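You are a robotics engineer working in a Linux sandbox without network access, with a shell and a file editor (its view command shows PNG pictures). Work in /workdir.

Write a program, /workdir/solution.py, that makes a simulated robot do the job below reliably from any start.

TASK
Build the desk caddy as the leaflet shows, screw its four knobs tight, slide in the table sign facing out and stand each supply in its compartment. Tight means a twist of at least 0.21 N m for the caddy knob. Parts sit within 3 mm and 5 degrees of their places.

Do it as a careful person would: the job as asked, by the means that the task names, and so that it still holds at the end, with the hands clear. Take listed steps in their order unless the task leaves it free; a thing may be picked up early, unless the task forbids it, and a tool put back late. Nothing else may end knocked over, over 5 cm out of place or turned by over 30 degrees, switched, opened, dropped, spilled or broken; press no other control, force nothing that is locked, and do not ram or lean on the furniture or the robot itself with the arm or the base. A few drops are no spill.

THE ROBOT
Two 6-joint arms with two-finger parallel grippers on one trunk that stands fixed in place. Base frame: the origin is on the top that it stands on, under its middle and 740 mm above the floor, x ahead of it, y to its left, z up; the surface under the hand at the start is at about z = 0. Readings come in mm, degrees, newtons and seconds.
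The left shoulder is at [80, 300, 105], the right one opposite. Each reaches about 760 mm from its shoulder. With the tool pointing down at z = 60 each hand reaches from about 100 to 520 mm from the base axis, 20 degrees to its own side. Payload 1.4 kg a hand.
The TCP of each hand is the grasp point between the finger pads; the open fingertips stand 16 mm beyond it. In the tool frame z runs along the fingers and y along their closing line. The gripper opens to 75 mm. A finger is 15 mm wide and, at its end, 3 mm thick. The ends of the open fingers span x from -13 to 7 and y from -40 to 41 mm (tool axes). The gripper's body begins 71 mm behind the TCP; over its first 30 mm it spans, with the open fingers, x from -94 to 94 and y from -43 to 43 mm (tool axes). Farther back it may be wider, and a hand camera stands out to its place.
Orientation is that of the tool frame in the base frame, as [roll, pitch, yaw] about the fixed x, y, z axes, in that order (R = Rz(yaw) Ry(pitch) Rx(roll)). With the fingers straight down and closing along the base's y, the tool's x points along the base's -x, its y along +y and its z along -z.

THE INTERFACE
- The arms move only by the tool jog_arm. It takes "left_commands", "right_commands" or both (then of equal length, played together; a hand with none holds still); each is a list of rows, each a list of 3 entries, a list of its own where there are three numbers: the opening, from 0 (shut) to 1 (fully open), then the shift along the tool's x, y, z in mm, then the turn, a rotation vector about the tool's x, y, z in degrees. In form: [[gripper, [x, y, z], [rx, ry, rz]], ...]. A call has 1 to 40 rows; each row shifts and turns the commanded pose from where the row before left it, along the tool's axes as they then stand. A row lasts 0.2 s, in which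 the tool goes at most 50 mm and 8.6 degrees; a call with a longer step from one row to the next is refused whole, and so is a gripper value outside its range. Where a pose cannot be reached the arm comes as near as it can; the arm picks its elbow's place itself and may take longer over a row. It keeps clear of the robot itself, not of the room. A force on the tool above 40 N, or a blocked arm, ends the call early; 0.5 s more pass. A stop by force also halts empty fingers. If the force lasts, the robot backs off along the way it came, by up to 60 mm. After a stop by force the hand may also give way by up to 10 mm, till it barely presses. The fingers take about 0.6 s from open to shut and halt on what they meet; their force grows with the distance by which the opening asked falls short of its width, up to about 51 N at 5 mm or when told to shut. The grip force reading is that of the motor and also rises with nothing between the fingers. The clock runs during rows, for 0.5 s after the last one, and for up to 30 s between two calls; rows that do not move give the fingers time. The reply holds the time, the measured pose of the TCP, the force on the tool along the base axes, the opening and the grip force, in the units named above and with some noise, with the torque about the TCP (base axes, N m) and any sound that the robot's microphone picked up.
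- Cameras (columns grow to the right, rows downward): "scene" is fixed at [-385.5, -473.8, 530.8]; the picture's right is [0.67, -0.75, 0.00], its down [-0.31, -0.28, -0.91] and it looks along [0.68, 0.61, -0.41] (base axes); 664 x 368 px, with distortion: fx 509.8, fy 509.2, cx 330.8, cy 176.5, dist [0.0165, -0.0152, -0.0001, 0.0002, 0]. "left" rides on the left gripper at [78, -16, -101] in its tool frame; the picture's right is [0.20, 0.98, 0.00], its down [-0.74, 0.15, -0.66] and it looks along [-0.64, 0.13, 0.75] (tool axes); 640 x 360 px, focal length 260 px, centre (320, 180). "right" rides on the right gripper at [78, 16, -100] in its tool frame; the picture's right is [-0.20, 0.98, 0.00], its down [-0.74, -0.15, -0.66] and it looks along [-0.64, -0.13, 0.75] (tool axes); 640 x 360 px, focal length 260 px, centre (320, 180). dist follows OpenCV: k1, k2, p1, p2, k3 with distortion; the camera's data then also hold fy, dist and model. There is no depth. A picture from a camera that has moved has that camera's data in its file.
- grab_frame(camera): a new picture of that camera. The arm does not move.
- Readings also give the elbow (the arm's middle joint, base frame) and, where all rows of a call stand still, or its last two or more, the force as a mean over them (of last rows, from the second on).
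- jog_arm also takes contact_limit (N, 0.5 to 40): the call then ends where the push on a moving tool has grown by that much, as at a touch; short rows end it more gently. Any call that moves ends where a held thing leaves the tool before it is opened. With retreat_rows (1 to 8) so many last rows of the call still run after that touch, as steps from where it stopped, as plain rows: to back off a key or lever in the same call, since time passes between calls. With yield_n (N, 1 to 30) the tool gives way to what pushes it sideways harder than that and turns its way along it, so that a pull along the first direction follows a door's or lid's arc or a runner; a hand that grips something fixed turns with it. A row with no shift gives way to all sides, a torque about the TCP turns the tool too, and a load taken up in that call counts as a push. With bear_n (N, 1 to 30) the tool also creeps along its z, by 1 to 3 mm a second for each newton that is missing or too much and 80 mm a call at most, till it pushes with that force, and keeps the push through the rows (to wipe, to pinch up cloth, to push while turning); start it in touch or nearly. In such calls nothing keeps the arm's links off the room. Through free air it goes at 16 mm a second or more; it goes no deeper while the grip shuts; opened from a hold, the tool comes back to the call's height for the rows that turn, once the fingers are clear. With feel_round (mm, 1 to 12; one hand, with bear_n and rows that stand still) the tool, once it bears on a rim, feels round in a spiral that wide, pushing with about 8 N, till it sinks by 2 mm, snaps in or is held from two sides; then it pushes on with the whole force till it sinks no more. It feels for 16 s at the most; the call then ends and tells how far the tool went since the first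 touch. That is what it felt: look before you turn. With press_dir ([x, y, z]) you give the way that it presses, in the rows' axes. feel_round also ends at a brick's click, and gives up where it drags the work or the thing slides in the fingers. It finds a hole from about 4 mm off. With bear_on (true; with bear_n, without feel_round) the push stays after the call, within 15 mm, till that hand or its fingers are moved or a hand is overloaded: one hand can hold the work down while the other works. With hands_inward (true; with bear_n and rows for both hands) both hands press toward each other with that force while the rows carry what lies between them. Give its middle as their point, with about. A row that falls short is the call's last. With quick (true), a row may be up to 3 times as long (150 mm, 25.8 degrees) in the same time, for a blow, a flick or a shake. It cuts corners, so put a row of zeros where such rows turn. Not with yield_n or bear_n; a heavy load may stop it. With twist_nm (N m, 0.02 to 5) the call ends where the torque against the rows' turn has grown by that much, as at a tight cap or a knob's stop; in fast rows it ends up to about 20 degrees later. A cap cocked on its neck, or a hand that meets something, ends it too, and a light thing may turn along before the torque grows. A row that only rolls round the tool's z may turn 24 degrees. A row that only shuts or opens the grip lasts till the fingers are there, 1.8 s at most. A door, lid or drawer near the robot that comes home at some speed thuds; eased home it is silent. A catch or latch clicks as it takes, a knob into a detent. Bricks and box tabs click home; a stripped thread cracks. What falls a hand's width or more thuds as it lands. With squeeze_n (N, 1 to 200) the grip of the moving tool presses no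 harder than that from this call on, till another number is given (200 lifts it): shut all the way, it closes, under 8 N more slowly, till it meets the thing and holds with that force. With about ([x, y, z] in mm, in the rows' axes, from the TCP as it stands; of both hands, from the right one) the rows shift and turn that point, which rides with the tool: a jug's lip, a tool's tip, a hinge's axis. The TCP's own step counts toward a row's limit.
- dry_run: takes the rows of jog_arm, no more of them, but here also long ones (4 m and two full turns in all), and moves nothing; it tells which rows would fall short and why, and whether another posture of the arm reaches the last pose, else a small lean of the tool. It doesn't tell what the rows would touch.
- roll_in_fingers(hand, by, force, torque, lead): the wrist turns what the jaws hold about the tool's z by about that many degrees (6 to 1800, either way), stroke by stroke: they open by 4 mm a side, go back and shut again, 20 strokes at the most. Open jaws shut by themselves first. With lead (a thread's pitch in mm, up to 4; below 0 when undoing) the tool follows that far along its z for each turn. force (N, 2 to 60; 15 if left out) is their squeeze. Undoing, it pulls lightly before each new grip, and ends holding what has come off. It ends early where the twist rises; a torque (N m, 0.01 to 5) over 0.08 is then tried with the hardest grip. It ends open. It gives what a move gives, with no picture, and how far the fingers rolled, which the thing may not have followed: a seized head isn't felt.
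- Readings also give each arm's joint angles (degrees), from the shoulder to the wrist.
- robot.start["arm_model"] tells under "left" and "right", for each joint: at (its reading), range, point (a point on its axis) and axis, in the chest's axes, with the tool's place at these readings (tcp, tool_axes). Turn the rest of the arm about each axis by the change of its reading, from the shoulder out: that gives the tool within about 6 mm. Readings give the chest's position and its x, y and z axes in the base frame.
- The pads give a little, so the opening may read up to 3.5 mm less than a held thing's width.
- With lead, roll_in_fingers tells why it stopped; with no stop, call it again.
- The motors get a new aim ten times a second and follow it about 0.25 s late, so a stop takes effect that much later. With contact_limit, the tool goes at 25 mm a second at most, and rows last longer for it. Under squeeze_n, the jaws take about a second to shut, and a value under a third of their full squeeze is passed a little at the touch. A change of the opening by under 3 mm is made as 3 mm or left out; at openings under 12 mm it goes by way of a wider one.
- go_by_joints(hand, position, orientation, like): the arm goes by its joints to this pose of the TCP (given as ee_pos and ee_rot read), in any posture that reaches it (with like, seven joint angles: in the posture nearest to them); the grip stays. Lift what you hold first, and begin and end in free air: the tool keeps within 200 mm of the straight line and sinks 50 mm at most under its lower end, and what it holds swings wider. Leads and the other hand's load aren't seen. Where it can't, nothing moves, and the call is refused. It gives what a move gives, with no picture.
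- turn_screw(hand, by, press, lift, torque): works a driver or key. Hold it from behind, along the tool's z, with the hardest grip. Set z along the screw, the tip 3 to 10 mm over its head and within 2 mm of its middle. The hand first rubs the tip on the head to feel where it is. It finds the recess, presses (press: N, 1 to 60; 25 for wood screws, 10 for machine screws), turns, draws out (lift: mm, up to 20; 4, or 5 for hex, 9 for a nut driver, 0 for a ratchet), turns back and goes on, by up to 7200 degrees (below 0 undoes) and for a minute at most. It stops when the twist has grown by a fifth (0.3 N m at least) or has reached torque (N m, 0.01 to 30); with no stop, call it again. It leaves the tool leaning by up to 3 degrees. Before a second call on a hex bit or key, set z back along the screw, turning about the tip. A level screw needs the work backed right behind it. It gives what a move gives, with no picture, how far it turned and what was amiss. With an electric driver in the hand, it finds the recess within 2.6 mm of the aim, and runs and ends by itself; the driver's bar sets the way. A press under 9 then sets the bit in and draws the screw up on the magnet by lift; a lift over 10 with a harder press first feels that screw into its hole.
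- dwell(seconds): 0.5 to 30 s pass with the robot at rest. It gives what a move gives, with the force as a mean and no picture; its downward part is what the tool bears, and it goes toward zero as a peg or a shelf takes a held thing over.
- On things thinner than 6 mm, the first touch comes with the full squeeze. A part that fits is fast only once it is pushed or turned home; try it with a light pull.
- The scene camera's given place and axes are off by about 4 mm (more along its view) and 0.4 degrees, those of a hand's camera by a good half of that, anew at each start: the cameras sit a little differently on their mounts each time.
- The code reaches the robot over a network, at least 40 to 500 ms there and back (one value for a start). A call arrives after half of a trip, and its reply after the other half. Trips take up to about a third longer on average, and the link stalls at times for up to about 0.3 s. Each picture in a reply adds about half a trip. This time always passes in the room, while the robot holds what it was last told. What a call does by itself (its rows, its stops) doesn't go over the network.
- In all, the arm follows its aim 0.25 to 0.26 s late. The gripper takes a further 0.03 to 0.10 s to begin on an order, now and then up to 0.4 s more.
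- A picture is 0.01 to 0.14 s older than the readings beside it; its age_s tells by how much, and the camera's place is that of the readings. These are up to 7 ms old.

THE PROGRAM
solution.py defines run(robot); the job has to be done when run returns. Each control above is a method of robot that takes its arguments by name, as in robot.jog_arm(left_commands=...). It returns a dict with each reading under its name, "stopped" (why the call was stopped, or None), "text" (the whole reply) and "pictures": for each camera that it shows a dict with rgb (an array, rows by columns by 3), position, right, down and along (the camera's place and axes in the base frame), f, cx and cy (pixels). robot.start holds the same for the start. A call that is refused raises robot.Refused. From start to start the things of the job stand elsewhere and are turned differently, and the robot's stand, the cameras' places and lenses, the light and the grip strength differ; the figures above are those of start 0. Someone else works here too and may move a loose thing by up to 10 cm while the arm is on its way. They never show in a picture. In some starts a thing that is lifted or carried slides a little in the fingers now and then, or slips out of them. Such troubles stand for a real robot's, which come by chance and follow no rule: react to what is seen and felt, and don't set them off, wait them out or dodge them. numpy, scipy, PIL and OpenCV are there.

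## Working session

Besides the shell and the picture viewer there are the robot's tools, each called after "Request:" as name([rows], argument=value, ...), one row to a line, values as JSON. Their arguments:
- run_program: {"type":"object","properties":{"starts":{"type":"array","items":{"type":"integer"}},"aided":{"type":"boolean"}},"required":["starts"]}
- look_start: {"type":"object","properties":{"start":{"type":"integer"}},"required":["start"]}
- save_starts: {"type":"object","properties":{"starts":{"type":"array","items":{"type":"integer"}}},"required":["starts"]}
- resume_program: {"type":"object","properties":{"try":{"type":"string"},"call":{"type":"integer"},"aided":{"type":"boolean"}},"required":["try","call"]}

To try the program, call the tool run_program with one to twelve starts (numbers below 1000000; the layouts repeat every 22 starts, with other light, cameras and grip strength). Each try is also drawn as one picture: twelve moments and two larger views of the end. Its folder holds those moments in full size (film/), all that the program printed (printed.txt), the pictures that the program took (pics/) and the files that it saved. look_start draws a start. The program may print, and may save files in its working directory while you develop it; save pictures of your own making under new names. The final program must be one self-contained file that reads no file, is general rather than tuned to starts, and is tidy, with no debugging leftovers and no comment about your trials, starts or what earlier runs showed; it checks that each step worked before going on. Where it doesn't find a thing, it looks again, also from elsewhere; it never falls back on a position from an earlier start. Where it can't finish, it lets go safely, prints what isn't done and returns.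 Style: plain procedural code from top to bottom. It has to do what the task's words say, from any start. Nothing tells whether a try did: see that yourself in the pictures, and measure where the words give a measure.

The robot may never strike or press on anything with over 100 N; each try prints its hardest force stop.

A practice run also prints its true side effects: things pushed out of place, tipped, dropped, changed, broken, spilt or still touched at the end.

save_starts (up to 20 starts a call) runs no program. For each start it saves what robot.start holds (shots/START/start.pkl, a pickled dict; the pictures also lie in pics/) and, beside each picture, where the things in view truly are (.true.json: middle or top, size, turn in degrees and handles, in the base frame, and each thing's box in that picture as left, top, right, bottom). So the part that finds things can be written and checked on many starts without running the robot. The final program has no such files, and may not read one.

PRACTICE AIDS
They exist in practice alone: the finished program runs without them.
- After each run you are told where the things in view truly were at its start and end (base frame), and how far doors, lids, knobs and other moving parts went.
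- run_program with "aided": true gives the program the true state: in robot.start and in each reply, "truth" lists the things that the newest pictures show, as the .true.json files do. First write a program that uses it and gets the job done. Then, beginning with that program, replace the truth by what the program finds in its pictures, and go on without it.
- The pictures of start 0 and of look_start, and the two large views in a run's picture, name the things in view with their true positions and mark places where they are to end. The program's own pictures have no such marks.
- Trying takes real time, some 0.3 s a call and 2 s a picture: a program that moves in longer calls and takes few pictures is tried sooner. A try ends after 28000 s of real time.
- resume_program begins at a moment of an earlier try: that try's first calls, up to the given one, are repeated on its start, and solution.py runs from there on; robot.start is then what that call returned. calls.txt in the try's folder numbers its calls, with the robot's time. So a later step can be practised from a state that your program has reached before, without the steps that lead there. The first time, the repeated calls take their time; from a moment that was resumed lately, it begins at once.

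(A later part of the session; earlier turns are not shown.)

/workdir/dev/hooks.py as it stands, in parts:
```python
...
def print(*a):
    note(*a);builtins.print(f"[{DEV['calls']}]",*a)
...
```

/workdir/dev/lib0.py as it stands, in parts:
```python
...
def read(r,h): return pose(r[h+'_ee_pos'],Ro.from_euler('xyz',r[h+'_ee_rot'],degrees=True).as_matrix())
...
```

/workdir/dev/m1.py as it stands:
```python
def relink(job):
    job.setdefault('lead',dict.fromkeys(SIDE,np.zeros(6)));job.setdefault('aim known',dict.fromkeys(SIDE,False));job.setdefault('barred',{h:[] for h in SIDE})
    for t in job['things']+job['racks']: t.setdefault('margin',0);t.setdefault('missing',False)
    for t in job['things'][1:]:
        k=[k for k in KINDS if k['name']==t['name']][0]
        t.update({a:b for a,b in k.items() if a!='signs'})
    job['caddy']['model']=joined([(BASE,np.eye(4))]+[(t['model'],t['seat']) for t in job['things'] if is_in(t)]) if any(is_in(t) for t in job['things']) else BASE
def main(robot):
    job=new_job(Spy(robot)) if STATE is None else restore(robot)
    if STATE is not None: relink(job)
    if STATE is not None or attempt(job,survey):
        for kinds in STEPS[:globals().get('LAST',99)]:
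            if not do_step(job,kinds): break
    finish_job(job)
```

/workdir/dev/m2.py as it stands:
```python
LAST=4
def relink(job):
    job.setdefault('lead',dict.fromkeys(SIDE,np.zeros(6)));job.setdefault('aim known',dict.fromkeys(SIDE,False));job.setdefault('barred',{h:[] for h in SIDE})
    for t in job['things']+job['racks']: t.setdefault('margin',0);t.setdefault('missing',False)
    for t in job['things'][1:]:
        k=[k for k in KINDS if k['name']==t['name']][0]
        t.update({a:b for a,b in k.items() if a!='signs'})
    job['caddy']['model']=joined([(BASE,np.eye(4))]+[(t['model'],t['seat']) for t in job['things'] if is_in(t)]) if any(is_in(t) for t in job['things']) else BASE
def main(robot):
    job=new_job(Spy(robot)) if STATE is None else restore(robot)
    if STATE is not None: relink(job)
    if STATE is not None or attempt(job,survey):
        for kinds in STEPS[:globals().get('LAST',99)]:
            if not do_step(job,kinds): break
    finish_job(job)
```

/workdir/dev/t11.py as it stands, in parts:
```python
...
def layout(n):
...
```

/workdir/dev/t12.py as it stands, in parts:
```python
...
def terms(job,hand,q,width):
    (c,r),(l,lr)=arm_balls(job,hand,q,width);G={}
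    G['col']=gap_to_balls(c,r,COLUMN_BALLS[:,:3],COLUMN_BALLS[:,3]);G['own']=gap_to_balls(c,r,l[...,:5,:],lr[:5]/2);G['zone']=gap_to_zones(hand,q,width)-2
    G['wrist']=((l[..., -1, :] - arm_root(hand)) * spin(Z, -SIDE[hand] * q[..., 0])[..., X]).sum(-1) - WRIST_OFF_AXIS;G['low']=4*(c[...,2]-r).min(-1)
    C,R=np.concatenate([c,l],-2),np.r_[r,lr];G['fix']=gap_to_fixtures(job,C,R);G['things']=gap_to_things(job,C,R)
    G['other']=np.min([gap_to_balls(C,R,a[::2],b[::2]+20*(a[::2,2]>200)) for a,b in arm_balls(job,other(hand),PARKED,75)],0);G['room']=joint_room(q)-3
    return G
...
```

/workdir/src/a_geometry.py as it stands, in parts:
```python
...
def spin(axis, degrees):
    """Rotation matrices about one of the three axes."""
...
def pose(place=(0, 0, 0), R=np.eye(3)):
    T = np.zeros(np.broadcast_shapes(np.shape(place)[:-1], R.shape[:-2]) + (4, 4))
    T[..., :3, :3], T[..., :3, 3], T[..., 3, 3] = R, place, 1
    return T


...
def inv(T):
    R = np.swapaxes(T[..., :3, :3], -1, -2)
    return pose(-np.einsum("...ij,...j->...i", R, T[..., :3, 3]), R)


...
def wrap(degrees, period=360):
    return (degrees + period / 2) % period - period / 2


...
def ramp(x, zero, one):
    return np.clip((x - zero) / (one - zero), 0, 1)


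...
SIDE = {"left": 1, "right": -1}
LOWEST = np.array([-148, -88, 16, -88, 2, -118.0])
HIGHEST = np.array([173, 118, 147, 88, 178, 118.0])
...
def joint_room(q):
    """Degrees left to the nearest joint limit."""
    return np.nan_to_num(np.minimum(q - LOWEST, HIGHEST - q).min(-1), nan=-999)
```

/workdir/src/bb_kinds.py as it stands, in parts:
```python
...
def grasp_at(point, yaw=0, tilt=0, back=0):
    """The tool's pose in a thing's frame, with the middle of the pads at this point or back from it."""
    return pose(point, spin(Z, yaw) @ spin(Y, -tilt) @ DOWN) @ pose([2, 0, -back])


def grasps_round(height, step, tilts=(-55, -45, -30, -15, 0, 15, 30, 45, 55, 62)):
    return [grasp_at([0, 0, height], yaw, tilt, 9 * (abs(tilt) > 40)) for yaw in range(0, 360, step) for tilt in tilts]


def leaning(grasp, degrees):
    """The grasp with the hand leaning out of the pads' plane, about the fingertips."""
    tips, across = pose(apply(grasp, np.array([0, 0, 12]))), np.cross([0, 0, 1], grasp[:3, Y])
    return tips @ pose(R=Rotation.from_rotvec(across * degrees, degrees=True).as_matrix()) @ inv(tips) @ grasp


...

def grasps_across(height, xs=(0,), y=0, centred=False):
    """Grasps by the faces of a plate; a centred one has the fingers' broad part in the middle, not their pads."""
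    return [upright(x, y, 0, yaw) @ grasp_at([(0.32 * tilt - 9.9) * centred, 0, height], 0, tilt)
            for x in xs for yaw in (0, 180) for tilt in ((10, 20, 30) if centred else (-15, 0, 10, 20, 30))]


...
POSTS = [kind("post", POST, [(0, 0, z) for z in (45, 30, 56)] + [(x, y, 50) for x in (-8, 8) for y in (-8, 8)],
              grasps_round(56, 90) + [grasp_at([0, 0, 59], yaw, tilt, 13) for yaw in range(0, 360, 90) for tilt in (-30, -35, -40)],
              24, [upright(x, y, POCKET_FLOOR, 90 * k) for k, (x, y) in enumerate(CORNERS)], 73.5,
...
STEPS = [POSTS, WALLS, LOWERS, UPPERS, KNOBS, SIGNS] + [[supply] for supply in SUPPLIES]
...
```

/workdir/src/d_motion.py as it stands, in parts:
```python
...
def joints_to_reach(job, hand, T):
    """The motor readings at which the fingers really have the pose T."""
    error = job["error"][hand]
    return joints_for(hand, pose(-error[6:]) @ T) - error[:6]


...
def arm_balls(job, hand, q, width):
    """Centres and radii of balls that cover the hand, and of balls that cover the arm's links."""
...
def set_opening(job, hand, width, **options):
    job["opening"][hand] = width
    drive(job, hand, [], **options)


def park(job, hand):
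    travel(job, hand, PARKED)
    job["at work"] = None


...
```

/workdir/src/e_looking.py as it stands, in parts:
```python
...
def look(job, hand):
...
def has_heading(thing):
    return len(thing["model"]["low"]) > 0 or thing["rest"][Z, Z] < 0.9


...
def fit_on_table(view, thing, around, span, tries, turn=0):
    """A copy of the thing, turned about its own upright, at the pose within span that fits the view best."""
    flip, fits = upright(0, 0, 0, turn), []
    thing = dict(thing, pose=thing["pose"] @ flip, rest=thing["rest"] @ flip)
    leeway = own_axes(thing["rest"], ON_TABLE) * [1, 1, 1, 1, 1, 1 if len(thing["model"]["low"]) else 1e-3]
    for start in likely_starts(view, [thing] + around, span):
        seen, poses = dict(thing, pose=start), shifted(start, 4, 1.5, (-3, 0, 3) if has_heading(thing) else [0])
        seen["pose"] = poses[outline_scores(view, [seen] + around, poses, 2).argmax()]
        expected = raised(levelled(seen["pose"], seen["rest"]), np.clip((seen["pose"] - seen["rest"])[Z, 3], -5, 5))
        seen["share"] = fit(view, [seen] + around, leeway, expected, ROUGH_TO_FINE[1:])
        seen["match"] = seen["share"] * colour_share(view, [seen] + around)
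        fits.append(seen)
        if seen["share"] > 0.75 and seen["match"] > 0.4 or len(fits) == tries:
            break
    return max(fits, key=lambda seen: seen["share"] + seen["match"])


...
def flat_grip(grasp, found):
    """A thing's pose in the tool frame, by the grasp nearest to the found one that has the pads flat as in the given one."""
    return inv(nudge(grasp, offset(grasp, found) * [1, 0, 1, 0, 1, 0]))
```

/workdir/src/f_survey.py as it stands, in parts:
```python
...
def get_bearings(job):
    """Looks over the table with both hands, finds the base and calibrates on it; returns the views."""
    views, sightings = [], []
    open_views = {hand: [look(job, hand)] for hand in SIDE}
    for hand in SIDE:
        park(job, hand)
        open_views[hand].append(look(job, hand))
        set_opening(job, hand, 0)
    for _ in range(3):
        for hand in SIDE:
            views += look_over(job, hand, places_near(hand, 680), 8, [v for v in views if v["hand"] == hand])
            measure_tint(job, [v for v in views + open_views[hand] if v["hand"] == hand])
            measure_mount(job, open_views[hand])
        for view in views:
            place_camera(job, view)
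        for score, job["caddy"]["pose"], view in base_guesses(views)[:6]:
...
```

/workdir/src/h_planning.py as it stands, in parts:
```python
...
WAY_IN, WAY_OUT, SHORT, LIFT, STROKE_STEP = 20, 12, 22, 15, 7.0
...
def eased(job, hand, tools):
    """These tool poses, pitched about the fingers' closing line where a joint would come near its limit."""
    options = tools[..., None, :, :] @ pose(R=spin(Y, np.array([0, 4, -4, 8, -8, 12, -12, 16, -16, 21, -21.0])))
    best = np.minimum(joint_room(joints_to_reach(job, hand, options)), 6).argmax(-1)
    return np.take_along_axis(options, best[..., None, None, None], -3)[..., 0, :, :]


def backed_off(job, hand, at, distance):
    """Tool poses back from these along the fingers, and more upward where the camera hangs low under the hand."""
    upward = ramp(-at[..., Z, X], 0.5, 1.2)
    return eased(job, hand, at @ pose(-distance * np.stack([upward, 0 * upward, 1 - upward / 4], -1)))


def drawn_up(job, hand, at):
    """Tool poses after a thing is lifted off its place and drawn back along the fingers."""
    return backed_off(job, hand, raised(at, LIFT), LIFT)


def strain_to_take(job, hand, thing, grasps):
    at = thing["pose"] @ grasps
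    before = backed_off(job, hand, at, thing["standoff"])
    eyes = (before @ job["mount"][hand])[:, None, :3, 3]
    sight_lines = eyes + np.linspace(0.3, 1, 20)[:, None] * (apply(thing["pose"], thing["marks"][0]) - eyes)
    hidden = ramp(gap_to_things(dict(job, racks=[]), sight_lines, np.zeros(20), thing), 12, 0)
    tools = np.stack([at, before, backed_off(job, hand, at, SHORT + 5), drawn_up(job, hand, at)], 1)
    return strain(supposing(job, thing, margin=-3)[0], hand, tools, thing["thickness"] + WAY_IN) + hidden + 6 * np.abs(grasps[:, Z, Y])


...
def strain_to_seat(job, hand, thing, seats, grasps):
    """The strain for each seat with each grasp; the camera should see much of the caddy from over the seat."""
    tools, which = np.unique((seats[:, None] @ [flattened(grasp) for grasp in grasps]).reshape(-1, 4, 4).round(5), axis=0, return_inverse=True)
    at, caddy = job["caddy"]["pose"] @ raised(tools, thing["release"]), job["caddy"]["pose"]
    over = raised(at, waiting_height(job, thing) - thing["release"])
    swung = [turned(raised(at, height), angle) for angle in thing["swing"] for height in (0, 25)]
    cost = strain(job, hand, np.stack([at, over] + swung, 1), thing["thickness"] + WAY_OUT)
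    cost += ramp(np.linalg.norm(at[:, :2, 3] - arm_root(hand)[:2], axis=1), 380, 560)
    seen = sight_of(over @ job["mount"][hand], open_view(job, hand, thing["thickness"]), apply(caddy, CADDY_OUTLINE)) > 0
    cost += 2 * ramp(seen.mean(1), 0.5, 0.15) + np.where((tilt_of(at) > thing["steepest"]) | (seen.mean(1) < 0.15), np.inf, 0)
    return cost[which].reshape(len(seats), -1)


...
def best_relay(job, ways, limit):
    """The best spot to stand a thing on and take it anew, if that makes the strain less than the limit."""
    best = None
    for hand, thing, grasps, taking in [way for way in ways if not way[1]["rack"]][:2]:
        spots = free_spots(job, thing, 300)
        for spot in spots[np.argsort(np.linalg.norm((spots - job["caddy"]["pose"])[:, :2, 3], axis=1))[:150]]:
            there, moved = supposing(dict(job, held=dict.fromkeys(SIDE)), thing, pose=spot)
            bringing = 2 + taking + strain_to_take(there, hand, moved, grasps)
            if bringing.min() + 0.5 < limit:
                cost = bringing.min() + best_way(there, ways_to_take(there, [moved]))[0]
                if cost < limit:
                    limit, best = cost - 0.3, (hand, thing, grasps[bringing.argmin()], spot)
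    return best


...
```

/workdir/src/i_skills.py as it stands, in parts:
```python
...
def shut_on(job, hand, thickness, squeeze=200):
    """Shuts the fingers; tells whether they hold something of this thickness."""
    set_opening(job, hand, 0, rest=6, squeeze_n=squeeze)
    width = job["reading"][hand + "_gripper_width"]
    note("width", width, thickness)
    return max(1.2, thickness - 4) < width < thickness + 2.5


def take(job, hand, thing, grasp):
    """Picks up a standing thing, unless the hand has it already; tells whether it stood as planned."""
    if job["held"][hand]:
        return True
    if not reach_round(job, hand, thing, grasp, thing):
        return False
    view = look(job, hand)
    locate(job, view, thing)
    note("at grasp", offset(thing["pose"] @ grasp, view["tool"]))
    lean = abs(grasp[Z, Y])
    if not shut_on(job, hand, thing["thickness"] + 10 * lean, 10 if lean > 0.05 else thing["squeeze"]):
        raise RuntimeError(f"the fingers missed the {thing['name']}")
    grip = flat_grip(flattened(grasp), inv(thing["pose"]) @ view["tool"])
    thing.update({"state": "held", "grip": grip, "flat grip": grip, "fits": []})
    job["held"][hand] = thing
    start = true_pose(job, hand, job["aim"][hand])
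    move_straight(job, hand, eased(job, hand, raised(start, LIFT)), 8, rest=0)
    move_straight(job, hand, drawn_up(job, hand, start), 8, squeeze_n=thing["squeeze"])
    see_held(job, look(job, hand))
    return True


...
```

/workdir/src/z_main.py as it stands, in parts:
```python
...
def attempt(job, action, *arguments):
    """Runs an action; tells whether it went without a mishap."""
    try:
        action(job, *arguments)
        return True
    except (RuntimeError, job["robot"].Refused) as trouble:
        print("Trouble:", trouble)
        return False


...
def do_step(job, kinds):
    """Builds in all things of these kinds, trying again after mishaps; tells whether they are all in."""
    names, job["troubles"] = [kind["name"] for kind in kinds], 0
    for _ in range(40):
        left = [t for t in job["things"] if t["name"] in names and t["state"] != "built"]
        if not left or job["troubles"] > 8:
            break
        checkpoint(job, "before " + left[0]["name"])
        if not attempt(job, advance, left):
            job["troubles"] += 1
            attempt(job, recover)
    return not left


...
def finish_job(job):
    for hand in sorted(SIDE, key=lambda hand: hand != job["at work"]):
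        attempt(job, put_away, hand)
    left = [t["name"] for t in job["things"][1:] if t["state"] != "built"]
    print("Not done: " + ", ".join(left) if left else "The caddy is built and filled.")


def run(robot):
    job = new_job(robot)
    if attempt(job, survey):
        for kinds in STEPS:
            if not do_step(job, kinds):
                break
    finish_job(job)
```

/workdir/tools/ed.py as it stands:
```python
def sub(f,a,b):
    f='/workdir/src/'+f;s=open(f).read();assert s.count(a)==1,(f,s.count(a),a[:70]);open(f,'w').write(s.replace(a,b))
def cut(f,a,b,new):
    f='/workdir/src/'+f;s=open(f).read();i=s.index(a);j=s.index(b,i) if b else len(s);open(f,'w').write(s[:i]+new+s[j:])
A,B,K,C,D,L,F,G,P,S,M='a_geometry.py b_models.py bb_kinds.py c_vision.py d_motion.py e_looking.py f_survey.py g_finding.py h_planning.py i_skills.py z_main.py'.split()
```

```bash
cd /workdir && cat > dev/t14.py <<'E'
exec(open('/workdir/dev/t12.py').read().split("for n,name,xy")[0])
job=layout(9);t=[t for t in job['things'] if t['name']=='post'][1];hand='left'
K_,GR=zip(*[((yaw,ti,h,b),grasp_at([0,0,h],yaw,ti,b)) for yaw in range(0,360,90) for ti in range(40,85,3) for h in (50,56,60) for b in (0,9,14)]);GR=np.array(GR);K_=np.array(K_)
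t['margin']=-3
at=t['pose']@GR;T=np.stack([at,backed_off(job,hand,at,t['standoff']),backed_off(job,hand,at,27),drawn_up(job,hand,at)],1);q=joints_to_reach(job,hand,T);m=joint_room(q).min(1)>-3
G=terms(job,hand,q[m].reshape(-1,6),t['thickness']+WAY_IN);G['room']=(G['room']+2)*3;A=np.stack(list(G.values()),-1).reshape(m.sum(),4,-1)
for i in np.argsort(-A.min((1,2)))[:10]:
    print(K_[m][i],round(A[i].min()),[f'{k}@{A[i,:,j].round()}' for j,k in enumerate(G) if A[i,:,j].min()<9],q[m][i,0].round())
i=np.argmax(A.min((1,2)));(c,r),(l,lr)=arm_balls(job,hand,q[m][i,0],44);print(c[-1],r[-1],c[-2],c[-3]);print(LOWEST,HIGHEST)
E
python3 dev/t14.py; cat src/a_geometry.py | sed -n 75,145p
```

```text
[90 58 60  0] -11 ['things@[  2.  -9. -11.  -5.]'] [-58.  71.  26.  27.  74. -10.]
[90 55 60 14] -12 ['things@[-10.   4. -11. -12.]', 'room@[ 9. 48. 39. 69.]'] [-58.  72.  20.  35.  74. -11.]
[90 58 56  0] -12 ['things@[ -1. -12. -11.  -5.]'] [-58.  70.  28.  26.  74. -10.]
[90 55 56 14] -14 ['things@[-10.  -0. -14. -14.]'] [-58.  70.  23.  33.  74. -11.]
[90 61 60  0] -15 ['things@[ -3. -15. -10.  -5.]'] [-58.  65.  39.  16.  73. -10.]
[90 58 60  9] -16 ['things@[ -6.  -6. -16. -10.]'] [-58.  66.  35.  23.  74. -10.]
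[90 58 50  0] -17 ['things@[ -6. -17. -11.  -5.]'] [-58.  70.  30.  24.  74. -10.]
[90 61 56  0] -17 ['things@[ -6. -17. -10.  -5.]'] [-58.  65.  40.  15.  73. -10.]
[90 55 50  9] -17 ['things@[ -6.  -9. -17. -12.]', 'room@[ 1. 51. 40. 69.]'] [-58.  74.  17.  35.  75. -11.]
[90 61 60  9] -17 ['things@[ -5. -14. -17. -12.]'] [-58.  61.  45.  14.  73. -10.]
[364.77 766.19  43.43] 28.0 [369.89 793.22  83.73] [395.91 814.29 161.86]
[-148.  -88.   16.  -88.    2. -118.] [173. 118. 147.  88. 178. 118.]

def offset(A, B):
    """The step that nudges A to B."""
    D = inv(A) @ B
    return np.concatenate([D[..., :3, 3], Rotation.from_matrix(D[..., :3, :3]).as_rotvec(degrees=True)], -1)


def between(A, B, count):
    """Poses on the straight way from A to B, without A."""
    return np.array([nudge(A, offset(A, B) * k / count) for k in range(1, count + 1)])


def ramp(x, zero, one):
    return np.clip((x - zero) / (one - zero), 0, 1)


def band(x, a, b, c, d):
    return np.minimum(ramp(x, a, b), ramp(x, d, c))


# ---------------------------------------------------------------- the arms' kinematics

SIDE = {"left": 1, "right": -1}
LOWEST = np.array([-148, -88, 16, -88, 2, -118.0])
HIGHEST = np.array([173, 118, 147, 88, 178, 118.0])
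UPPER_ARM, FOREARM, FOREARM_BEND, WRIST_LINK, SHOULDER_OUT = 264.0, 252.24, 13.76, 74.0, 20.0
WRIST_IN_TOOL = np.array([-44.0, 0.0, -166.3])


def arm_root(hand):
    return np.array([60.0, 300.0 * SIDE[hand], 105.0])


def arm_chain(hand, q):
    """Shoulder, elbow and the two wrist joints at the joint angles q, and the tool's pose."""
    q = np.moveaxis(np.asarray(q, float), -1, 0)
    swing, pitch = spin(Z, -SIDE[hand] * q[0]), q[1] + q[2] + q[3] - 180
    joints = [arm_root(hand) + SHOULDER_OUT * swing[..., X]]
    for length, angle in ((UPPER_ARM, q[1]), (FOREARM, q[1] + q[2] - FOREARM_BEND), (-WRIST_LINK, pitch)):
        joints.append(joints[-1] + length * (swing @ spin(Y, angle))[..., Z])
    R = swing @ spin(Y, pitch) @ spin(X, SIDE[hand] * (q[4] - 90)) @ spin(Z, SIDE[hand] * q[5]) @ DOWN
    return joints, pose(joints[-1] - R @ WRIST_IN_TOOL, R)


def tool_at(hand, q):
    return arm_chain(hand, q)[1]


def joints_for(hand, T):
    """Joint angles for the tool pose T; not a number where it is too far away."""
    wrist = T[..., :3, 3] + T[..., :3, :3] @ WRIST_IN_TOOL - arm_root(hand)
    swing = np.degrees(np.arctan2(wrist[..., Y], wrist[..., X]))
    M = spin(Z, -swing) @ T[..., :3, :3] @ DOWN
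    pitch = np.arctan2(M[..., 0, 2], M[..., 2, 2])
    lean = np.degrees(np.arcsin(np.clip(-M[..., 1, 2], -1, 1)))
    roll = np.degrees(np.arctan2(M[..., 1, 0], M[..., 1, 1]))
    out = np.hypot(wrist[..., X], wrist[..., Y]) - SHOULDER_OUT + WRIST_LINK * np.sin(pitch)
    up = wrist[..., Z] + WRIST_LINK * np.cos(pitch)
    cosine = (out ** 2 + up ** 2 - UPPER_ARM ** 2 - FOREARM ** 2) / (2 * UPPER_ARM * FOREARM)
    bend = np.arccos(np.where(np.abs(cosine) <= 1, cosine, np.nan))
    shoulder = np.degrees(np.arctan2(out, up) - np.arctan2(FOREARM * np.sin(bend), UPPER_ARM + FOREARM * cosine))
    elbow = np.degrees(bend) + FOREARM_BEND
    s = SIDE[hand]
    return np.stack([-s * swing, shoulder, elbow, 180 + np.degrees(pitch) - shoulder - elbow, 90 + s * lean, s * roll], -1)


def joint_room(q):
    """Degrees left to the nearest joint limit."""
    return np.nan_to_num(np.minimum(q - LOWEST, HIGHEST - q).min(-1), nan=-999)
```

```bash
cd /workdir && cat v/t11a.txt | tail -2 && python3 - <<'E'
exec(open('/workdir/tools/ed.py').read())
sub(P,'''    upward = ramp(-at[..., Z, X], 0.5, 1.2)
    return eased(job, hand, at @ pose(-distance * np.stack([upward, 0 * upward, 1 - upward / 4], -1)))''','''    upward = ramp(-at[..., Z, X], 0.55, 0.95)
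    return eased(job, hand, at @ pose(-distance * np.stack([upward, 0 * upward, 1 - upward / 2], -1)))''')
sub(K,'''grasps_round(56, 90) + [grasp_at([0, 0, 59], yaw, tilt, 13) for yaw in range(0, 360, 90) for tilt in (-30, -35, -40)],''',
'''grasps_round(56, 90) + [grasp_at([0, 0, 59], yaw, tilt, back) for yaw in range(0, 360, 90)
                                      for tilt, back in ((-30, 13), (-35, 13), (-40, 13), (50, 0), (58, -2))],''')
sub(F,'''    views, sightings = [], []
    open_views = {hand: [look(job, hand)] for hand in SIDE}
    for hand in SIDE:
        park(job, hand)
        open_views[hand].append(look(job, hand))
''','''    views, sightings, open_views, job["hands"] = [], [], {}, list(SIDE)
    for hand in SIDE:
        set_opening(job, hand, 75)
        open_views[hand] = [look(job, hand)]
        park(job, hand)
        open_views[hand].append(look(job, hand))
''')
sub(M,'''    if attempt(job, survey):
        for kinds in STEPS:
            if not do_step(job, kinds):
                break
    finish_job(job)''','''    if any(attempt(job, survey) for _ in range(3)):
        for kinds in STEPS:
            if not do_step(job, kinds):
                break
    finish_job(job)''')
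sub(M,'''    """Runs an action; tells whether it went without a mishap."""
    try:
        action(job, *arguments)
        return True
    except (RuntimeError, job["robot"].Refused) as trouble:
        print("Trouble:", trouble)
        return False
''','''    """Runs an action and recovers from a mishap; tells whether it went without one."""
    try:
        action(job, *arguments)
        return True
    except (RuntimeError, job["robot"].Refused) as trouble:
        print("Trouble:", trouble)
        if action is not recover:
            attempt(job, recover)
        return False
''')
sub(M,'''        if not attempt(job, advance, left):
            job["troubles"] += 1
            attempt(job, recover)
''','''        job["troubles"] += not attempt(job, advance, left)
''')
sub(M,'for _ in range(40):','for _ in range(60):')
E
sed -i 's/if STATE is not None or attempt(job,survey):/if STATE is not None or any(attempt(job,survey) for _ in range(3)):/' dev/m1.py dev/m2.py; cat dev/m2.py | tail -8; timeout 560 python3 dev/t11.py 9 0
```

```text
17 189s Lpos15:0.9 Rpos30:1.2 Lpos15:4.2 SLIDE(l [ 11. -69. -75.]) Lpos30:3.3 Lyel10:0.4 Lgre20:1.0 Rred30:1.7 Lblu10:2.3 Llow20:0.8 Lupp20:0.9 Lkno0:0.5 Rkno0:1.0 Lkno0:1.4 SLIDE(l [  0.   0. -30.]) Rkno0:1.5 SLIDE(l [-14.  32.  90.]) Ltab15:1.2 Rglu30:1.7 Lcra30:2.7 Rglu30:3.9 SLIDE(l [-32. -14. 105.]) Lpen30:3.2
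19 339s Lpos0:1.2 Lpos15:1.2 Lpos0:1.5 RELAY(l post [133. 357.] t30 to [143. 589.]) Lpos0:2.3 Lblu10:0.5 Lgre10:0.9 Lyel0:1.3 SLIDE(l [  0.   0. -30.]) Lred10:2.3 Llow0:1.0 Lupp10:0.8 Lkno0:0.5 Lkno0:0.6 Lkno0:0.9 Lkno0:1.4 SLIDE(l [ 0.  0. 60.]) Ltab15:1.0 Lglu30:3.0 Lcra30:4.7 SLIDE(l [  0.   0. -30.]) Lglu30:4.7 SLIDE(l [  0.  35. -60.]) RELAY(r pencil tube [ 479. -106.] t30 to [398.  55.]) Lpen30:3.9
    job['caddy']['model']=joined([(BASE,np.eye(4))]+[(t['model'],t['seat']) for t in job['things'] if is_in(t)]) if any(is_in(t) for t in job['things']) else BASE
def main(robot):
    job=new_job(Spy(robot)) if STATE is None else restore(robot)
    if STATE is not None: relink(job)
    if STATE is not None or any(attempt(job,survey) for _ in range(3)):
        for kinds in STEPS[:globals().get('LAST',99)]:
            if not do_step(job,kinds): break
    finish_job(job)
9 22s Lpos15:1.2 Lpos0:1.3 SLIDE(l [ 0.  0. 30.]) Lpos15:1.5 FAIL(no hand can bring the post to its seat [461. 867.])
```

```bash
cd /workdir && grep -il "left the\|slipped\|leaves\|thud" runs/*/printed.txt runs/*/notes.txt 2>/dev/null | head -20; grep -h "Trouble" runs/0[2-3]*/printed.txt | sort | uniq -c | sort -rn | head -30
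```

```text
runs/019_start0/printed.txt
runs/021_start0/printed.txt
runs/022_start0/printed.txt
runs/027_start0/printed.txt
      9 Trouble: the caddy is not where it was
      8 Trouble: the fingers missed the red wall
      4 Trouble: the post does not go in
      3 [383] Trouble: the fingers missed the red wall
      2 [451] Trouble: the fingers missed the red wall
      2 [427] Trouble: the fingers missed the red wall
      2 [416] Trouble: the fingers missed the red wall
      2 [405] Trouble: the fingers missed the red wall
      2 [394] Trouble: the fingers missed the red wall
      2 [370] Trouble: the fingers missed the red wall
      2 [359] Trouble: the fingers missed the red wall
      2 Trouble: the post is nowhere to be seen
      2 Trouble: no hand can take the post
      1 [983] Trouble: the knob's thread has not caught
      1 [978] Trouble: the knob is nowhere to be seen
      1 [928] Trouble: the knob is nowhere to be seen
      1 [886] Trouble: the red wall does not go in
      1 [883] Trouble: there is no free way
      1 [882] Trouble: the hand does not come to its place
      1 [880] Trouble: the knob is not where it was
      1 [867] Trouble: a pose is out of reach
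      1 [862] Trouble: the knob is nowhere to be seen
      1 [799] Trouble: the hand does not come to its place
      1 [795] Trouble: the knob is nowhere to be seen
      1 [789] Trouble: the red wall does not go in
      1 [771] Trouble: the hand does not come to its place
      1 [758] Trouble: a pose is out of reach
      1 [745] Trouble: a pose is out of reach
      1 [743] Trouble: the knob is not where it was
      1 [740] Trouble: the knob is not where it was
```

```bash
cd /workdir && cat > dev/t15.py <<'E'
exec(open('/workdir/dev/t12.py').read().split("for n,name,xy")[0])
job=layout(9);t=[t for t in job['things'] if t['name']=='post'][1];hand='left'
K_,GR=zip(*[((yaw,ti,h,b),grasp_at([0,0,h],yaw,ti,b)) for yaw in range(0,360,90) for ti in range(40,85,3) for h in (56,59) for b in (-2,0,9,14)]);GR=np.array(GR);K_=np.array(K_)
t['margin']=-3
at=t['pose']@GR;T=np.stack([at,backed_off(job,hand,at,t['standoff']),backed_off(job,hand,at,27),drawn_up(job,hand,at)],1);q=joints_to_reach(job,hand,T);m=joint_room(q).min(1)>-3
G=terms(job,hand,q[m].reshape(-1,6),t['thickness']+WAY_IN);G['room']=(G['room']+2)*3;A=np.stack(list(G.values()),-1).reshape(m.sum(),4,-1)
for i in np.argsort(-A.min((1,2)))[:6]:
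    print(K_[m][i],round(A[i].min()),[f'{k}@{A[i,:,j].round()}' for j,k in enumerate(G) if A[i,:,j].min()<9],q[m][i,0].round())
t['margin']=0
c=strain_to_take(job,hand,t,t['grasps']);print(c[np.isfinite(c)])
E
python3 dev/t15.py; grep -i "left the\|slipped\|leaves\|thud" runs/0{19,21,22,27}*/printed.txt | cut -c1-400 | head
```

```text
[90 58 59 -2] 0 ['things@[ 1. -0.  1.  3.]'] [-58.  72.  23.  28.  74. -10.]
[90 58 56 -2] -1 ['things@[-1. -1.  1.  3.]'] [-58.  72.  25.  27.  74. -10.]
[90 58 59  0] -1 ['things@[ 1. -1. -1.  1.]'] [-58.  71.  26.  27.  74. -10.]
[90 58 56  0] -2 ['things@[-1. -2. -1.  1.]'] [-58.  70.  28.  26.  74. -10.]
[90 61 59 -2] -3 ['things@[-3.  2.  1.  3.]'] [-58.  66.  38.  16.  73. -10.]
[90 61 59  0] -4 ['things@[-4.  0. -1.  1.]'] [-58.  65.  40.  16.  73. -10.]
[]
runs/019_start0/printed.txt:[477 731s] STOPPED jog_arm stopped in row 5 (left hand): the held thing left the tool; the commanded pose is now the measured one
runs/021_start0/printed.txt:[356 662s] STOPPED jog_arm stopped in row 21 (left hand): the held thing left the tool; the commanded pose is now the measured one
runs/022_start0/printed.txt:[372 667s] STOPPED jog_arm stopped in row 3 (left hand): the held thing left the tool; the commanded pose is now the measured one
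runs/022_start0/printed.txt:stopped in row 3 (left hand): the held thing left the tool; the commanded pose is now the measured one
runs/027_start0/printed.txt:[129 274s] STOPPED jog_arm stopped in row 4 (left hand): the held thing left the tool; the commanded pose is now the measured one
```

```bash
cd /workdir && sed -n 1,75p src/a_geometry.py; cat src/b_models.py; cat v/t11a.txt | tail -1
```

```text
"""Builds the desk caddy: posts, walls, dividers, knobs, table sign and supplies.

Lengths are in mm, angles in degrees, poses are 4 x 4 matrices. Everything that is known about the
robot and the table is kept in one dict, `job`.
"""
import cv2
import numpy as np
from scipy import ndimage
from scipy.optimize import least_squares
from scipy.spatial import ConvexHull, KDTree
from scipy.spatial.transform import Rotation

# ---------------------------------------------------------------- poses

X, Y, Z = 0, 1, 2
DOWN = np.diag([-1.0, 1.0, -1.0])


def spin(axis, degrees):
    """Rotation matrices about one of the three axes."""
    a = np.radians(degrees)
    i, j = (axis + 1) % 3, (axis + 2) % 3
    R = np.zeros(np.shape(a) + (3, 3))
    R[..., axis, axis] = 1
    R[..., i, i] = R[..., j, j] = np.cos(a)
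    R[..., j, i], R[..., i, j] = np.sin(a), -np.sin(a)
    return R


def pose(place=(0, 0, 0), R=np.eye(3)):
    T = np.zeros(np.broadcast_shapes(np.shape(place)[:-1], R.shape[:-2]) + (4, 4))
    T[..., :3, :3], T[..., :3, 3], T[..., 3, 3] = R, place, 1
    return T


def upright(x, y, z=0.0, yaw=0.0):
    return pose([x, y, z], spin(Z, yaw))


def inv(T):
    R = np.swapaxes(T[..., :3, :3], -1, -2)
    return pose(-np.einsum("...ij,...j->...i", R, T[..., :3, 3]), R)


def apply(T, points):
    return points @ np.swapaxes(T[..., :3, :3], -1, -2) + (T[:3, 3] if T.ndim == 2 else T[..., None, :3, 3])


def raised(T, height):
    return pose([0, 0, height]) @ T


def turned(T, degrees):
    """T turned about the vertical through its origin."""
    return pose(T[..., :3, 3], spin(Z, np.array(degrees, float)) @ T[..., :3, :3])


def yaw_of(T):
    return np.degrees(np.arctan2(T[1, 0], T[0, 0]))


def levelled(T, rest):
    """The pose nearest to T in which a thing rests on the table as it does in the pose rest."""
    return pose(T[:3, 3] * [1, 1, 0]) @ turned(rest, yaw_of(T @ inv(rest)))


def wrap(degrees, period=360):
    return (degrees + period / 2) % period - period / 2


def nudge(T, step):
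    """T moved in its own axes by three shifts and a rotation vector."""
    return T @ pose(step[:3], Rotation.from_rotvec(step[3:], degrees=True).as_matrix())


# ---------------------------------------------------------------- shapes of the things

TABLE, WOOD, BROWN, RED, YELLOW, GREEN, BLUE, TEAL, WHITE, ORANGE, PURPLE, BLACK, OTHER = range(13)


def make_model(boxes=(), cylinders=(), hulls=(), lines=(), step=2.5):
    """A shape with points along its edges.

    Boxes are (x0, x1, y0, y1, z0, z1, colour), upright cylinders (x, y, radius, z0, z1, colour),
    hulls are corner lists of black convex pieces, and lines are further edges (from, to).
    """
    boxes, cylinders = np.array(boxes, float).reshape(-1, 7), np.array(cylinders, float).reshape(-1, 6)
    low, high = np.minimum(boxes[:, 0:6:2], boxes[:, 1:6:2]), np.maximum(boxes[:, 0:6:2], boxes[:, 1:6:2])
    points, directions, unit = [np.zeros((0, 3))], [np.zeros((0, 3))], np.eye(3)
    for lo, hi in zip(low, high):
        for i in np.flatnonzero(hi - lo >= 2):
            j, k = (i + 1) % 3, (i + 2) % 3
            around = 0.01 * np.array([a * unit[j] + b * unit[k] for a in (-1, 1) for b in (-1, 1)])
            for u, v in ((lo[j], lo[k]), (lo[j], hi[k]), (hi[j], lo[k]), (hi[j], hi[k])):
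                p = spaced(lo[i], hi[i], step)[:, None] * unit[i] + u * unit[j] + v * unit[k]
                near = (p[:, None] + around)[:, :, None]
                filled = ((near > low) & (near < high)).all(3).any(2).sum(1)
                p = p[(filled == 1) | ((filled == 3) & ((hi - lo).min() > 0.5))]
                points.append(p)
                directions.append(np.tile(unit[i], (len(p), 1)))
    for x, y, radius, z0, z1, _ in cylinders:
        rim = spin(Z, spaced(0, 360, min(30, np.degrees(step / radius))))
        for z in (z0, z1) if z1 - z0 > 0.5 else (z1,):
            points.append([x, y, z] + radius * rim[..., X])
            directions.append(rim[..., Y])
    for a, b in np.array(lines, float):
        length = np.linalg.norm(b - a)
        points.append(a + spaced(0, 1, step / length)[:, None] * (b - a))
        directions.append(np.tile((b - a) / length, (len(points[-1]), 1)))
    points = np.vstack(points)
    return dict(boxes=boxes, low=low, high=high, cylinders=cylinders, step=step,
                hulls=[ConvexHull(corners).equations for corners in hulls],
                colours=np.r_[boxes[:, 6], cylinders[:, 5], [BLACK] * len(hulls)].astype(int),
                points=points, directions=np.vstack(directions), bounds=(points.min(0), points.max(0)))


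def spaced(start, end, step):
    count = max(4, int((end - start) / step))
    return start + (np.arange(count) + 0.5) / count * (end - start)


def mirrored(boxes):
    return boxes + [(-b[1], -b[0]) + b[2:] for b in boxes]


def joined(parts):
    """One model from (model, pose) pairs that are turned by quarter turns only."""
    boxes, cylinders = [], []
    for model, T in parts:
        for lo, hi, colour in zip(apply(T, model["low"]), apply(T, model["high"]), model["colours"]):
            boxes.append([*np.c_[lo, hi].ravel().round(3), colour])
        for x, y, radius, z0, z1, colour in model["cylinders"]:
            cylinders.append([*apply(T, np.array([x, y, 0]))[:2], radius, z0 + T[2, 3], z1 + T[2, 3], colour])
    return make_model(boxes, cylinders, step=3.0)


def finger_model(width):
    """Both fingers at this opening and the gripper's body, in the tool frame."""
    tip, knee, shoulder = (7.06, 2.08, 13.37), (7.96, 6.43, -14.79), (9.02, 21.45, -53.51)
    end, far_knee, far_top = (2.97, 0, 17.01), (-9.22, 0, 10.79), (-44.91, 0, -40.53)
    lower = [tip, knee, end, far_knee, (7.06, 0, 13.4), (7.96, 0, -14.8), (-27, 0, -14.8), (-27, 3, -14.8)]
    upper = [knee, shoulder, far_top, (7.96, 0, -14.8), (-27, 0, -14.8), (14, 0, -68), (14, 26, -66), (-50, 0, -68)]
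    hulls, lines = [], []
    for s in (1, -1):
        flip, shift = np.array([1, s, 1]), np.array([0, s * width / 2, 0])
        hulls += [np.array(corners) * flip + shift for corners in (lower, upper)]
        lines += list(np.array([(tip, knee), (knee, shoulder), (far_knee, far_top)]) * flip + shift)
    hulls.append([(x, y, z) for x in (-60, 12) for y in (-36, 36) for z in (-110, -70)])
    return make_model(hulls=hulls, lines=lines)


STUD, FLOOR, POCKET_FLOOR, RIM, STUD_TOP = 54.0, 10.0, 6.6, 72.0, 80.0
CORNERS = [(-STUD, -STUD), (STUD, -STUD), (STUD, STUD), (-STUD, STUD)]
BASE = make_model(
    [(-70, 70, -70, 70, 0, POCKET_FLOOR, WOOD)]
    + [b + (POCKET_FLOOR, FLOOR, WOOD) for b in ((-70, 70, -41.5, 41.5), (-41.5, 41.5, -70, 70), (-70, 70, 66.5, 70),
                                                 (-70, 70, -70, -66.5), (66.5, 70, -70, 70), (-70, -66.5, -70, 70))]
    + [(-36, 36, -68.2, -58, FLOOR, FLOOR + 0.1, RED), (58, 68.2, -36, 36, FLOOR, FLOOR + 0.1, YELLOW),
       (-36, 36, 58, 68.2, FLOOR, FLOOR + 0.1, GREEN), (-68.2, -58, -36, 36, FLOOR, FLOOR + 0.1, BLUE)],
    [(x, y, radius, z0, z1, OTHER) for x, y in CORNERS for radius, z0, z1 in ((2.7, POCKET_FLOOR, 72), (2.9, 72, 79.6))],
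    step=3.0)
POST = make_model([(-12, 6, -12, 6, 0, 66, BROWN), (-12, 12, -12, -3, 0, 66, BROWN), (-12, -3, -12, 12, 0, 66, BROWN),
                   (3, 12, 3, 12, 0, 66, BROWN)], [(0, 0, 3.4, 66, 66.1, OTHER)], step=2.0)
SOLID_POST = make_model([(-12, 12, -12, 12, 0, 66, BROWN)])
WALL = {colour: make_model([(-47.5, 47.5, -2.5, 2.5, 0, 62, colour)] + mirrored([(2.5, 6.3, 2.5, 6.3, 0, 62, colour)]))
        for colour in (YELLOW, GREEN, BLUE)}
WALL[RED] = make_model([(-47.5, 47.5, -2.5, 2.5, 0, 62, RED), (-28.1, 28.1, -8.4, -2.5, 24, 28, RED)] + mirrored(
    [(2.5, 6.3, 2.5, 6.3, 0, 62, RED), (24.5, 28.1, -8.4, -2.5, 28, 62, RED), (20.6, 24.5, -8.4, -6.4, 28, 62, RED)]))
LOWER = make_model([(-51, 51, -2, 2, 0, 30, WHITE)] + mirrored([(2.5, 51, -2, 2, 30, 60, WHITE)]))
UPPER = make_model([(-51, 51, -2, 2, 30, 60, TEAL)] + mirrored([(2.5, 51, -2, 2, 0, 30, TEAL)]))
SIGN = make_model([(-24, 24, -1.4, 1.5, 0, 50, WOOD), (-23, 23, -1.5, -1.4, 1, 37, WHITE), (-23, 23, -1.5, -1.4, 37, 49, BLACK)], step=2.0)
KNOB = make_model(cylinders=[(0, 0, 13.8, 0, 11, BLACK), (0, 0, 11.5, 11, 14.3, BLACK)], step=2.0)
CRAYONS = make_model(cylinders=[(0, 0, 20.2, 0, 84, ORANGE), (0, 0, 20.5, 84, 102, ORANGE)])
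STICK = make_model(cylinders=[(0, 0, 14.6, 0, 12.5, WHITE), (0, 0, 15, 12.5, 110, PURPLE)])
PENCILS = make_model(cylinders=[(0, 0, 17.2, 0, 94, BLACK), (0, 0, 17.5, 94, 112, BLACK)])
BOTTLE = make_model(cylinders=[(0, 0, 19, 0, 15.7, WHITE), (0, 0, 19, 15.7, 67.5, TEAL), (0, 0, 19, 67.5, 90.4, WHITE),
                               (0, 0, 9, 90.4, 100.6, WHITE), (0, 0, 10.5, 100.6, 110.4, TEAL), (0, 0, 3, 110.4, 130, TEAL)])


19 339s Lpos0:1.2 Lpos15:1.2 Lpos0:1.5 RELAY(l post [133. 357.] t30 to [143. 589.]) Lpos0:2.3 Lblu10:0.5 Lgre10:0.9 Lyel0:1.3 SLIDE(l [  0.   0. -30.]) Lred10:2.3 Llow0:1.0 Lupp10:0.8 Lkno0:0.5 Lkno0:0.6 Lkno0:0.9 Lkno0:1.4 SLIDE(l [ 0.  0. 60.]) Ltab15:1.0 Lglu30:3.0 Lcra30:4.7 SLIDE(l [  0.   0. -30.]) Lglu30:4.7 SLIDE(l [  0.  35. -60.]) RELAY(r pencil tube [ 479. -106.] t30 to [398.  55.]) Lpen30:3.9
```

```bash
cd /workdir && python3 - <<'E'
exec(open('/workdir/tools/ed.py').read())
cut(K,'def leaning(','def grasps_across(','''def leaning(grasps, degrees):
    """The grasps with the hand leaning out of the pads' plane, about the fingertips."""
    tips, across = pose((grasps @ [0, 0, 12, 1])[..., :3]), np.cross([0, 0, 1], grasps[..., :3, Y])
    return tips @ pose(R=Rotation.from_rotvec(across * np.expand_dims(degrees, -1), degrees=True).as_matrix()) @ inv(tips) @ grasps


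def is_round(thing):
    return len(thing["model"]["low"]) == 0


def flattened(thing, grasps):
    """The grasps as they are once the thing has turned to lie flat between the pads."""
    grasps = leaning(grasps, np.degrees(np.arcsin(grasps[..., Z, Y])))
    turn = 0.0 if is_round(thing) else wrap(np.degrees(np.arctan2(grasps[..., Y, Y], grasps[..., X, Y])), 90)
    return pose(R=spin(Z, -turn)) @ grasps


def askew(thing, grasps):
    """By how many degrees the thing has to turn between the closing pads."""
    return np.degrees(np.linalg.norm((grasps - flattened(thing, grasps))[..., :3, Y], axis=-1))


''')
sub(K,'''[grasp_at([0, 0, 59], yaw, tilt, back) for yaw in range(0, 360, 90)
                                      for tilt, back in ((-30, 13), (-35, 13), (-40, 13), (50, 0), (58, -2))],''',
'''[grasp_at([0, 0, 59], yaw + turn, tilt, back) for yaw in range(0, 360, 90) for turn in (0, -12, 12)
                                      for tilt, back in ((-30, 13), (-35, 13), (-40, 13), (30, 4), (50, 4), (58, 4))],''')
sub(P,'+ hidden + 6 * np.abs(grasps[:, Z, Y])','+ hidden + askew(thing, grasps) / 10')
sub(P,'[flattened(grasp) for grasp in grasps]','flattened(thing, grasps)')
sub(P,'strain_to_take(there, hand, moved, grasps)','strain_to_take(there, hand, moved, flattened(thing, grasps))')
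sub(S,'''    lean = abs(grasp[Z, Y])
    if not shut_on(job, hand, thing["thickness"] + 10 * lean, 10 if lean > 0.05 else thing["squeeze"]):''','''    if not shut_on(job, hand, thing["thickness"] + askew(thing, grasp) / 6, 10 if askew(thing, grasp) > 3 else thing["squeeze"]):''')
sub(S,'flat_grip(flattened(grasp),','flat_grip(flattened(thing, grasp),')
sub(L,'''return len(thing["model"]["low"]) > 0 or thing["rest"][Z, Z] < 0.9''','''return not is_round(thing) or thing["rest"][Z, Z] < 0.9''')
sub(L,'''1 if len(thing["model"]["low"]) else 1e-3]''','''1e-3 if is_round(thing) else 1]''')
E
timeout 560 python3 dev/t11.py 9 0; cat v/t11a.txt | tail -1; cat tools/ev.sh tools/nt.sh;  sed -n 1,200p dev/hooks.py
```

```text
9 26s Lpos15:1.2 Lpos0:1.3 SLIDE(l [ 0.  0. 30.]) Lpos15:1.5 RELAY(l post [461. 867.] t58 to [385.  33.]) Lpos15:1.4
19 339s Lpos0:1.2 Lpos15:1.2 Lpos0:1.5 RELAY(l post [133. 357.] t30 to [143. 589.]) Lpos0:2.3 Lblu10:0.5 Lgre10:0.9 Lyel0:1.3 SLIDE(l [  0.   0. -30.]) Lred10:2.3 Llow0:1.0 Lupp10:0.8 Lkno0:0.5 Lkno0:0.6 Lkno0:0.9 Lkno0:1.4 SLIDE(l [ 0.  0. 60.]) Ltab15:1.0 Lglu30:3.0 Lcra30:4.7 SLIDE(l [  0.   0. -30.]) Lglu30:4.7 SLIDE(l [  0.  35. -60.]) RELAY(r pencil tube [ 479. -106.] t30 to [398.  55.]) Lpen30:3.9
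#!/bin/bash
# ev.sh RUNDIR [pattern] : main events
grep -E "${2:-Trouble|choice|STOPPED|seated|width|Traceback|Error}" /workdir/runs/$1/notes.txt | sed -E 's/  +/ /g; s/\[ /[/g; s/ \]/]/g' | cut -c1-${3:-130}
#!/bin/bash
# nt.sh RUNDIR FROM TO [exclude pattern] : notes between two calls
awk -v a=$2 -v b=$3 '{c=substr($1,2)+0; if(c>=a&&c<=b) print}' /workdir/runs/$1/notes.txt | grep -v -E "${4:-^$}" | sed -E 's/  +/ /g; s/\[ /[/g; s/ \]/]/g' | cut -c1-${5:-150}
# ---- dev hooks
import pickle,time,base64,zlib,traceback
np.set_printoptions(precision=2,suppress=True,linewidth=190)
LOG=[];DEV=dict(calls=0,t0=time.time(),t=0,ck=[])
import builtins
NOTES=open('notes.txt','w')
def note(*a):
    builtins.print(f"[{DEV['calls']} {DEV['t']:.0f}s]",*[round(float(x),2) if isinstance(x,(float,np.floating)) else x for x in a],file=NOTES,flush=True)
def print(*a):
    note(*a);builtins.print(f"[{DEV['calls']}]",*a)
def strip(job): return {k:v for k,v in job.items() if k not in('robot','views')}
def checkpoint(job,name):
    j=strip(job);j['reading']={k:v for k,v in j['reading'].items() if k!='pictures'}
    pickle.dump(j,open(f"ck_{DEV['calls']}.pkl",'wb'));note('CHECKPOINT',name)
class Spy:
    Refused=None
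    def __init__(s,robot): s.r=robot;s.start=robot.start;s.Refused=robot.Refused
    def __getattr__(s,n):
        f=getattr(s.r,n)
        def g(**k):
            DEV['calls']+=1;r=f(**k);DEV['t']=r.get('t',DEV['t'])
            if r.get('truth') is not None: DEV['truth']=r['truth']
            if r.get('stopped'): note('STOPPED',n,r['stopped'][:150])
            LOG.append(('call',DEV['calls'],n,k,{a:b for a,b in r.items() if a!='pictures'}))
            return r
        return g
_look=look
def look(job,hand):
    v=_look(job,hand)
    LOG.append(('view',DEV['calls'],dict(png=cv2.imencode('.png',v['rgb'].astype(np.uint8))[1],f=v['focal'],c=v['centre'],hand=hand,tint=job['tint'][hand],free=v['free'],joints=v['joints'],width=job['reading'][hand+'_gripper_width'],tool=v['tool'],camera=v['camera'],
        things=[{k:(x.copy() if isinstance(x,np.ndarray) else x) for k,x in t.items() if k!='model'} for t in job['things']])))
    return v
_drive=drive
def drive(job,hand,path,rest=1,**o):
    a=job['aim'][hand].copy();q0=motor_joints(job,hand);r=_drive(job,hand,path,rest,**o)
    LOG.append(('drive',DEV['calls'],hand,a,np.array(path),q0,motor_joints(job,hand),o,r));return r
def truth(name): return [(t['centre'],t.get('yaw'),t.get('tilt')) for t in DEV.get('truth',[]) if name in t['name']]
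def finish():
    pickle.dump(LOG,open('log.pkl','wb'));note('real time',time.time()-DEV['t0'])
def restore(robot):
    job=pickle.loads(zlib.decompress(base64.b64decode(STATE)));job['robot']=Spy(robot);job['views']=[];DEV['calls']=STATE_CALL;return job
```

```bash
cd /workdir && grep -n "" runs/027_start0/printed.txt | grep -B14 -A10 "left the tool" | cut -c1-220
```

```text
1041:[119 260s] signs [10.46  7.76 -0.8   1.91]
1042:[119 260s] locate post 0.87 0.95 [-0.94 -0.46  0.4  -0.19 -0.51  0.27]
1043:[119 260s] reach miss [0.01 0.69 1.62 0.17 0.18 0.39]
1044:[121 262s] signs [13.1   9.48 -1.09  2.54]
1045:[121 262s] locate post 0.9 0.95 [ 0.19 -0.09  0.26 -0.38 -0.04  0.24]
1046:[121 262s] at grasp [-1.13  1.54 -1.43  0.38  0.55  0.62]
1047:[122 264s] width 23.6 24
1048:[124 266s] in hand post 0.84 0.83 [ 0.15 -1.73  0.06  0.72  0.92  3.18]
1049:[126 270s] locate caddy 0.94 0.96 [-0.26  0.31  0.8   0.27  0.34 -0.32]
1050:[126 270s] in hand post 0.69 0.67 [-0.    0.24  0.23  0.02  0.11  0.48]
1051:[126 270s] CHECKPOINT over the seat post
1052:[128 272s] locate caddy 0.93 0.95 [ 0.88 -0.1   0.08  0.12 -0.01  0.28]
1053:[128 272s] in hand post 0.87 0.74 [-0.96  0.87  0.44  0.19  0.31 -3.3 ]
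1054:[128 272s] line up miss [-3.81  3.1   0.61  0.26  0.38 -3.6 ]
1055:[129 274s] STOPPED jog_arm stopped in row 4 (left hand): the held thing left the tool; the commanded pose is now the measured one
1056:[130 274s] locate caddy 0.8 0.76 [ 0.19  0.1  -0.04  0.11 -0.21  0.06]
1057:[130 274s] in hand post 0.0 0.0 [ 0.71 -1.37 -0.19 -1.16  1.82 -0.16]
1058:Trouble: the post does not sit in the fingers as it should
1059:[131 276s] CHECKPOINT before post
1060:[144 298s] likely post 0.81 [260. 338.] 100.0
1061:[144 298s] likely post 0.8 [278.  44.] -120.0
1062:[144 298s] likely post 0.78 [170.  74.] 10.0
1063:[144 298s] likely post 0.78 [224.  20.] 70.0
1064:[144 298s] likely post 0.75 [224. 332.] -170.0
1065:[144 298s] likely post 0.72 [170.  32.] 120.0
```

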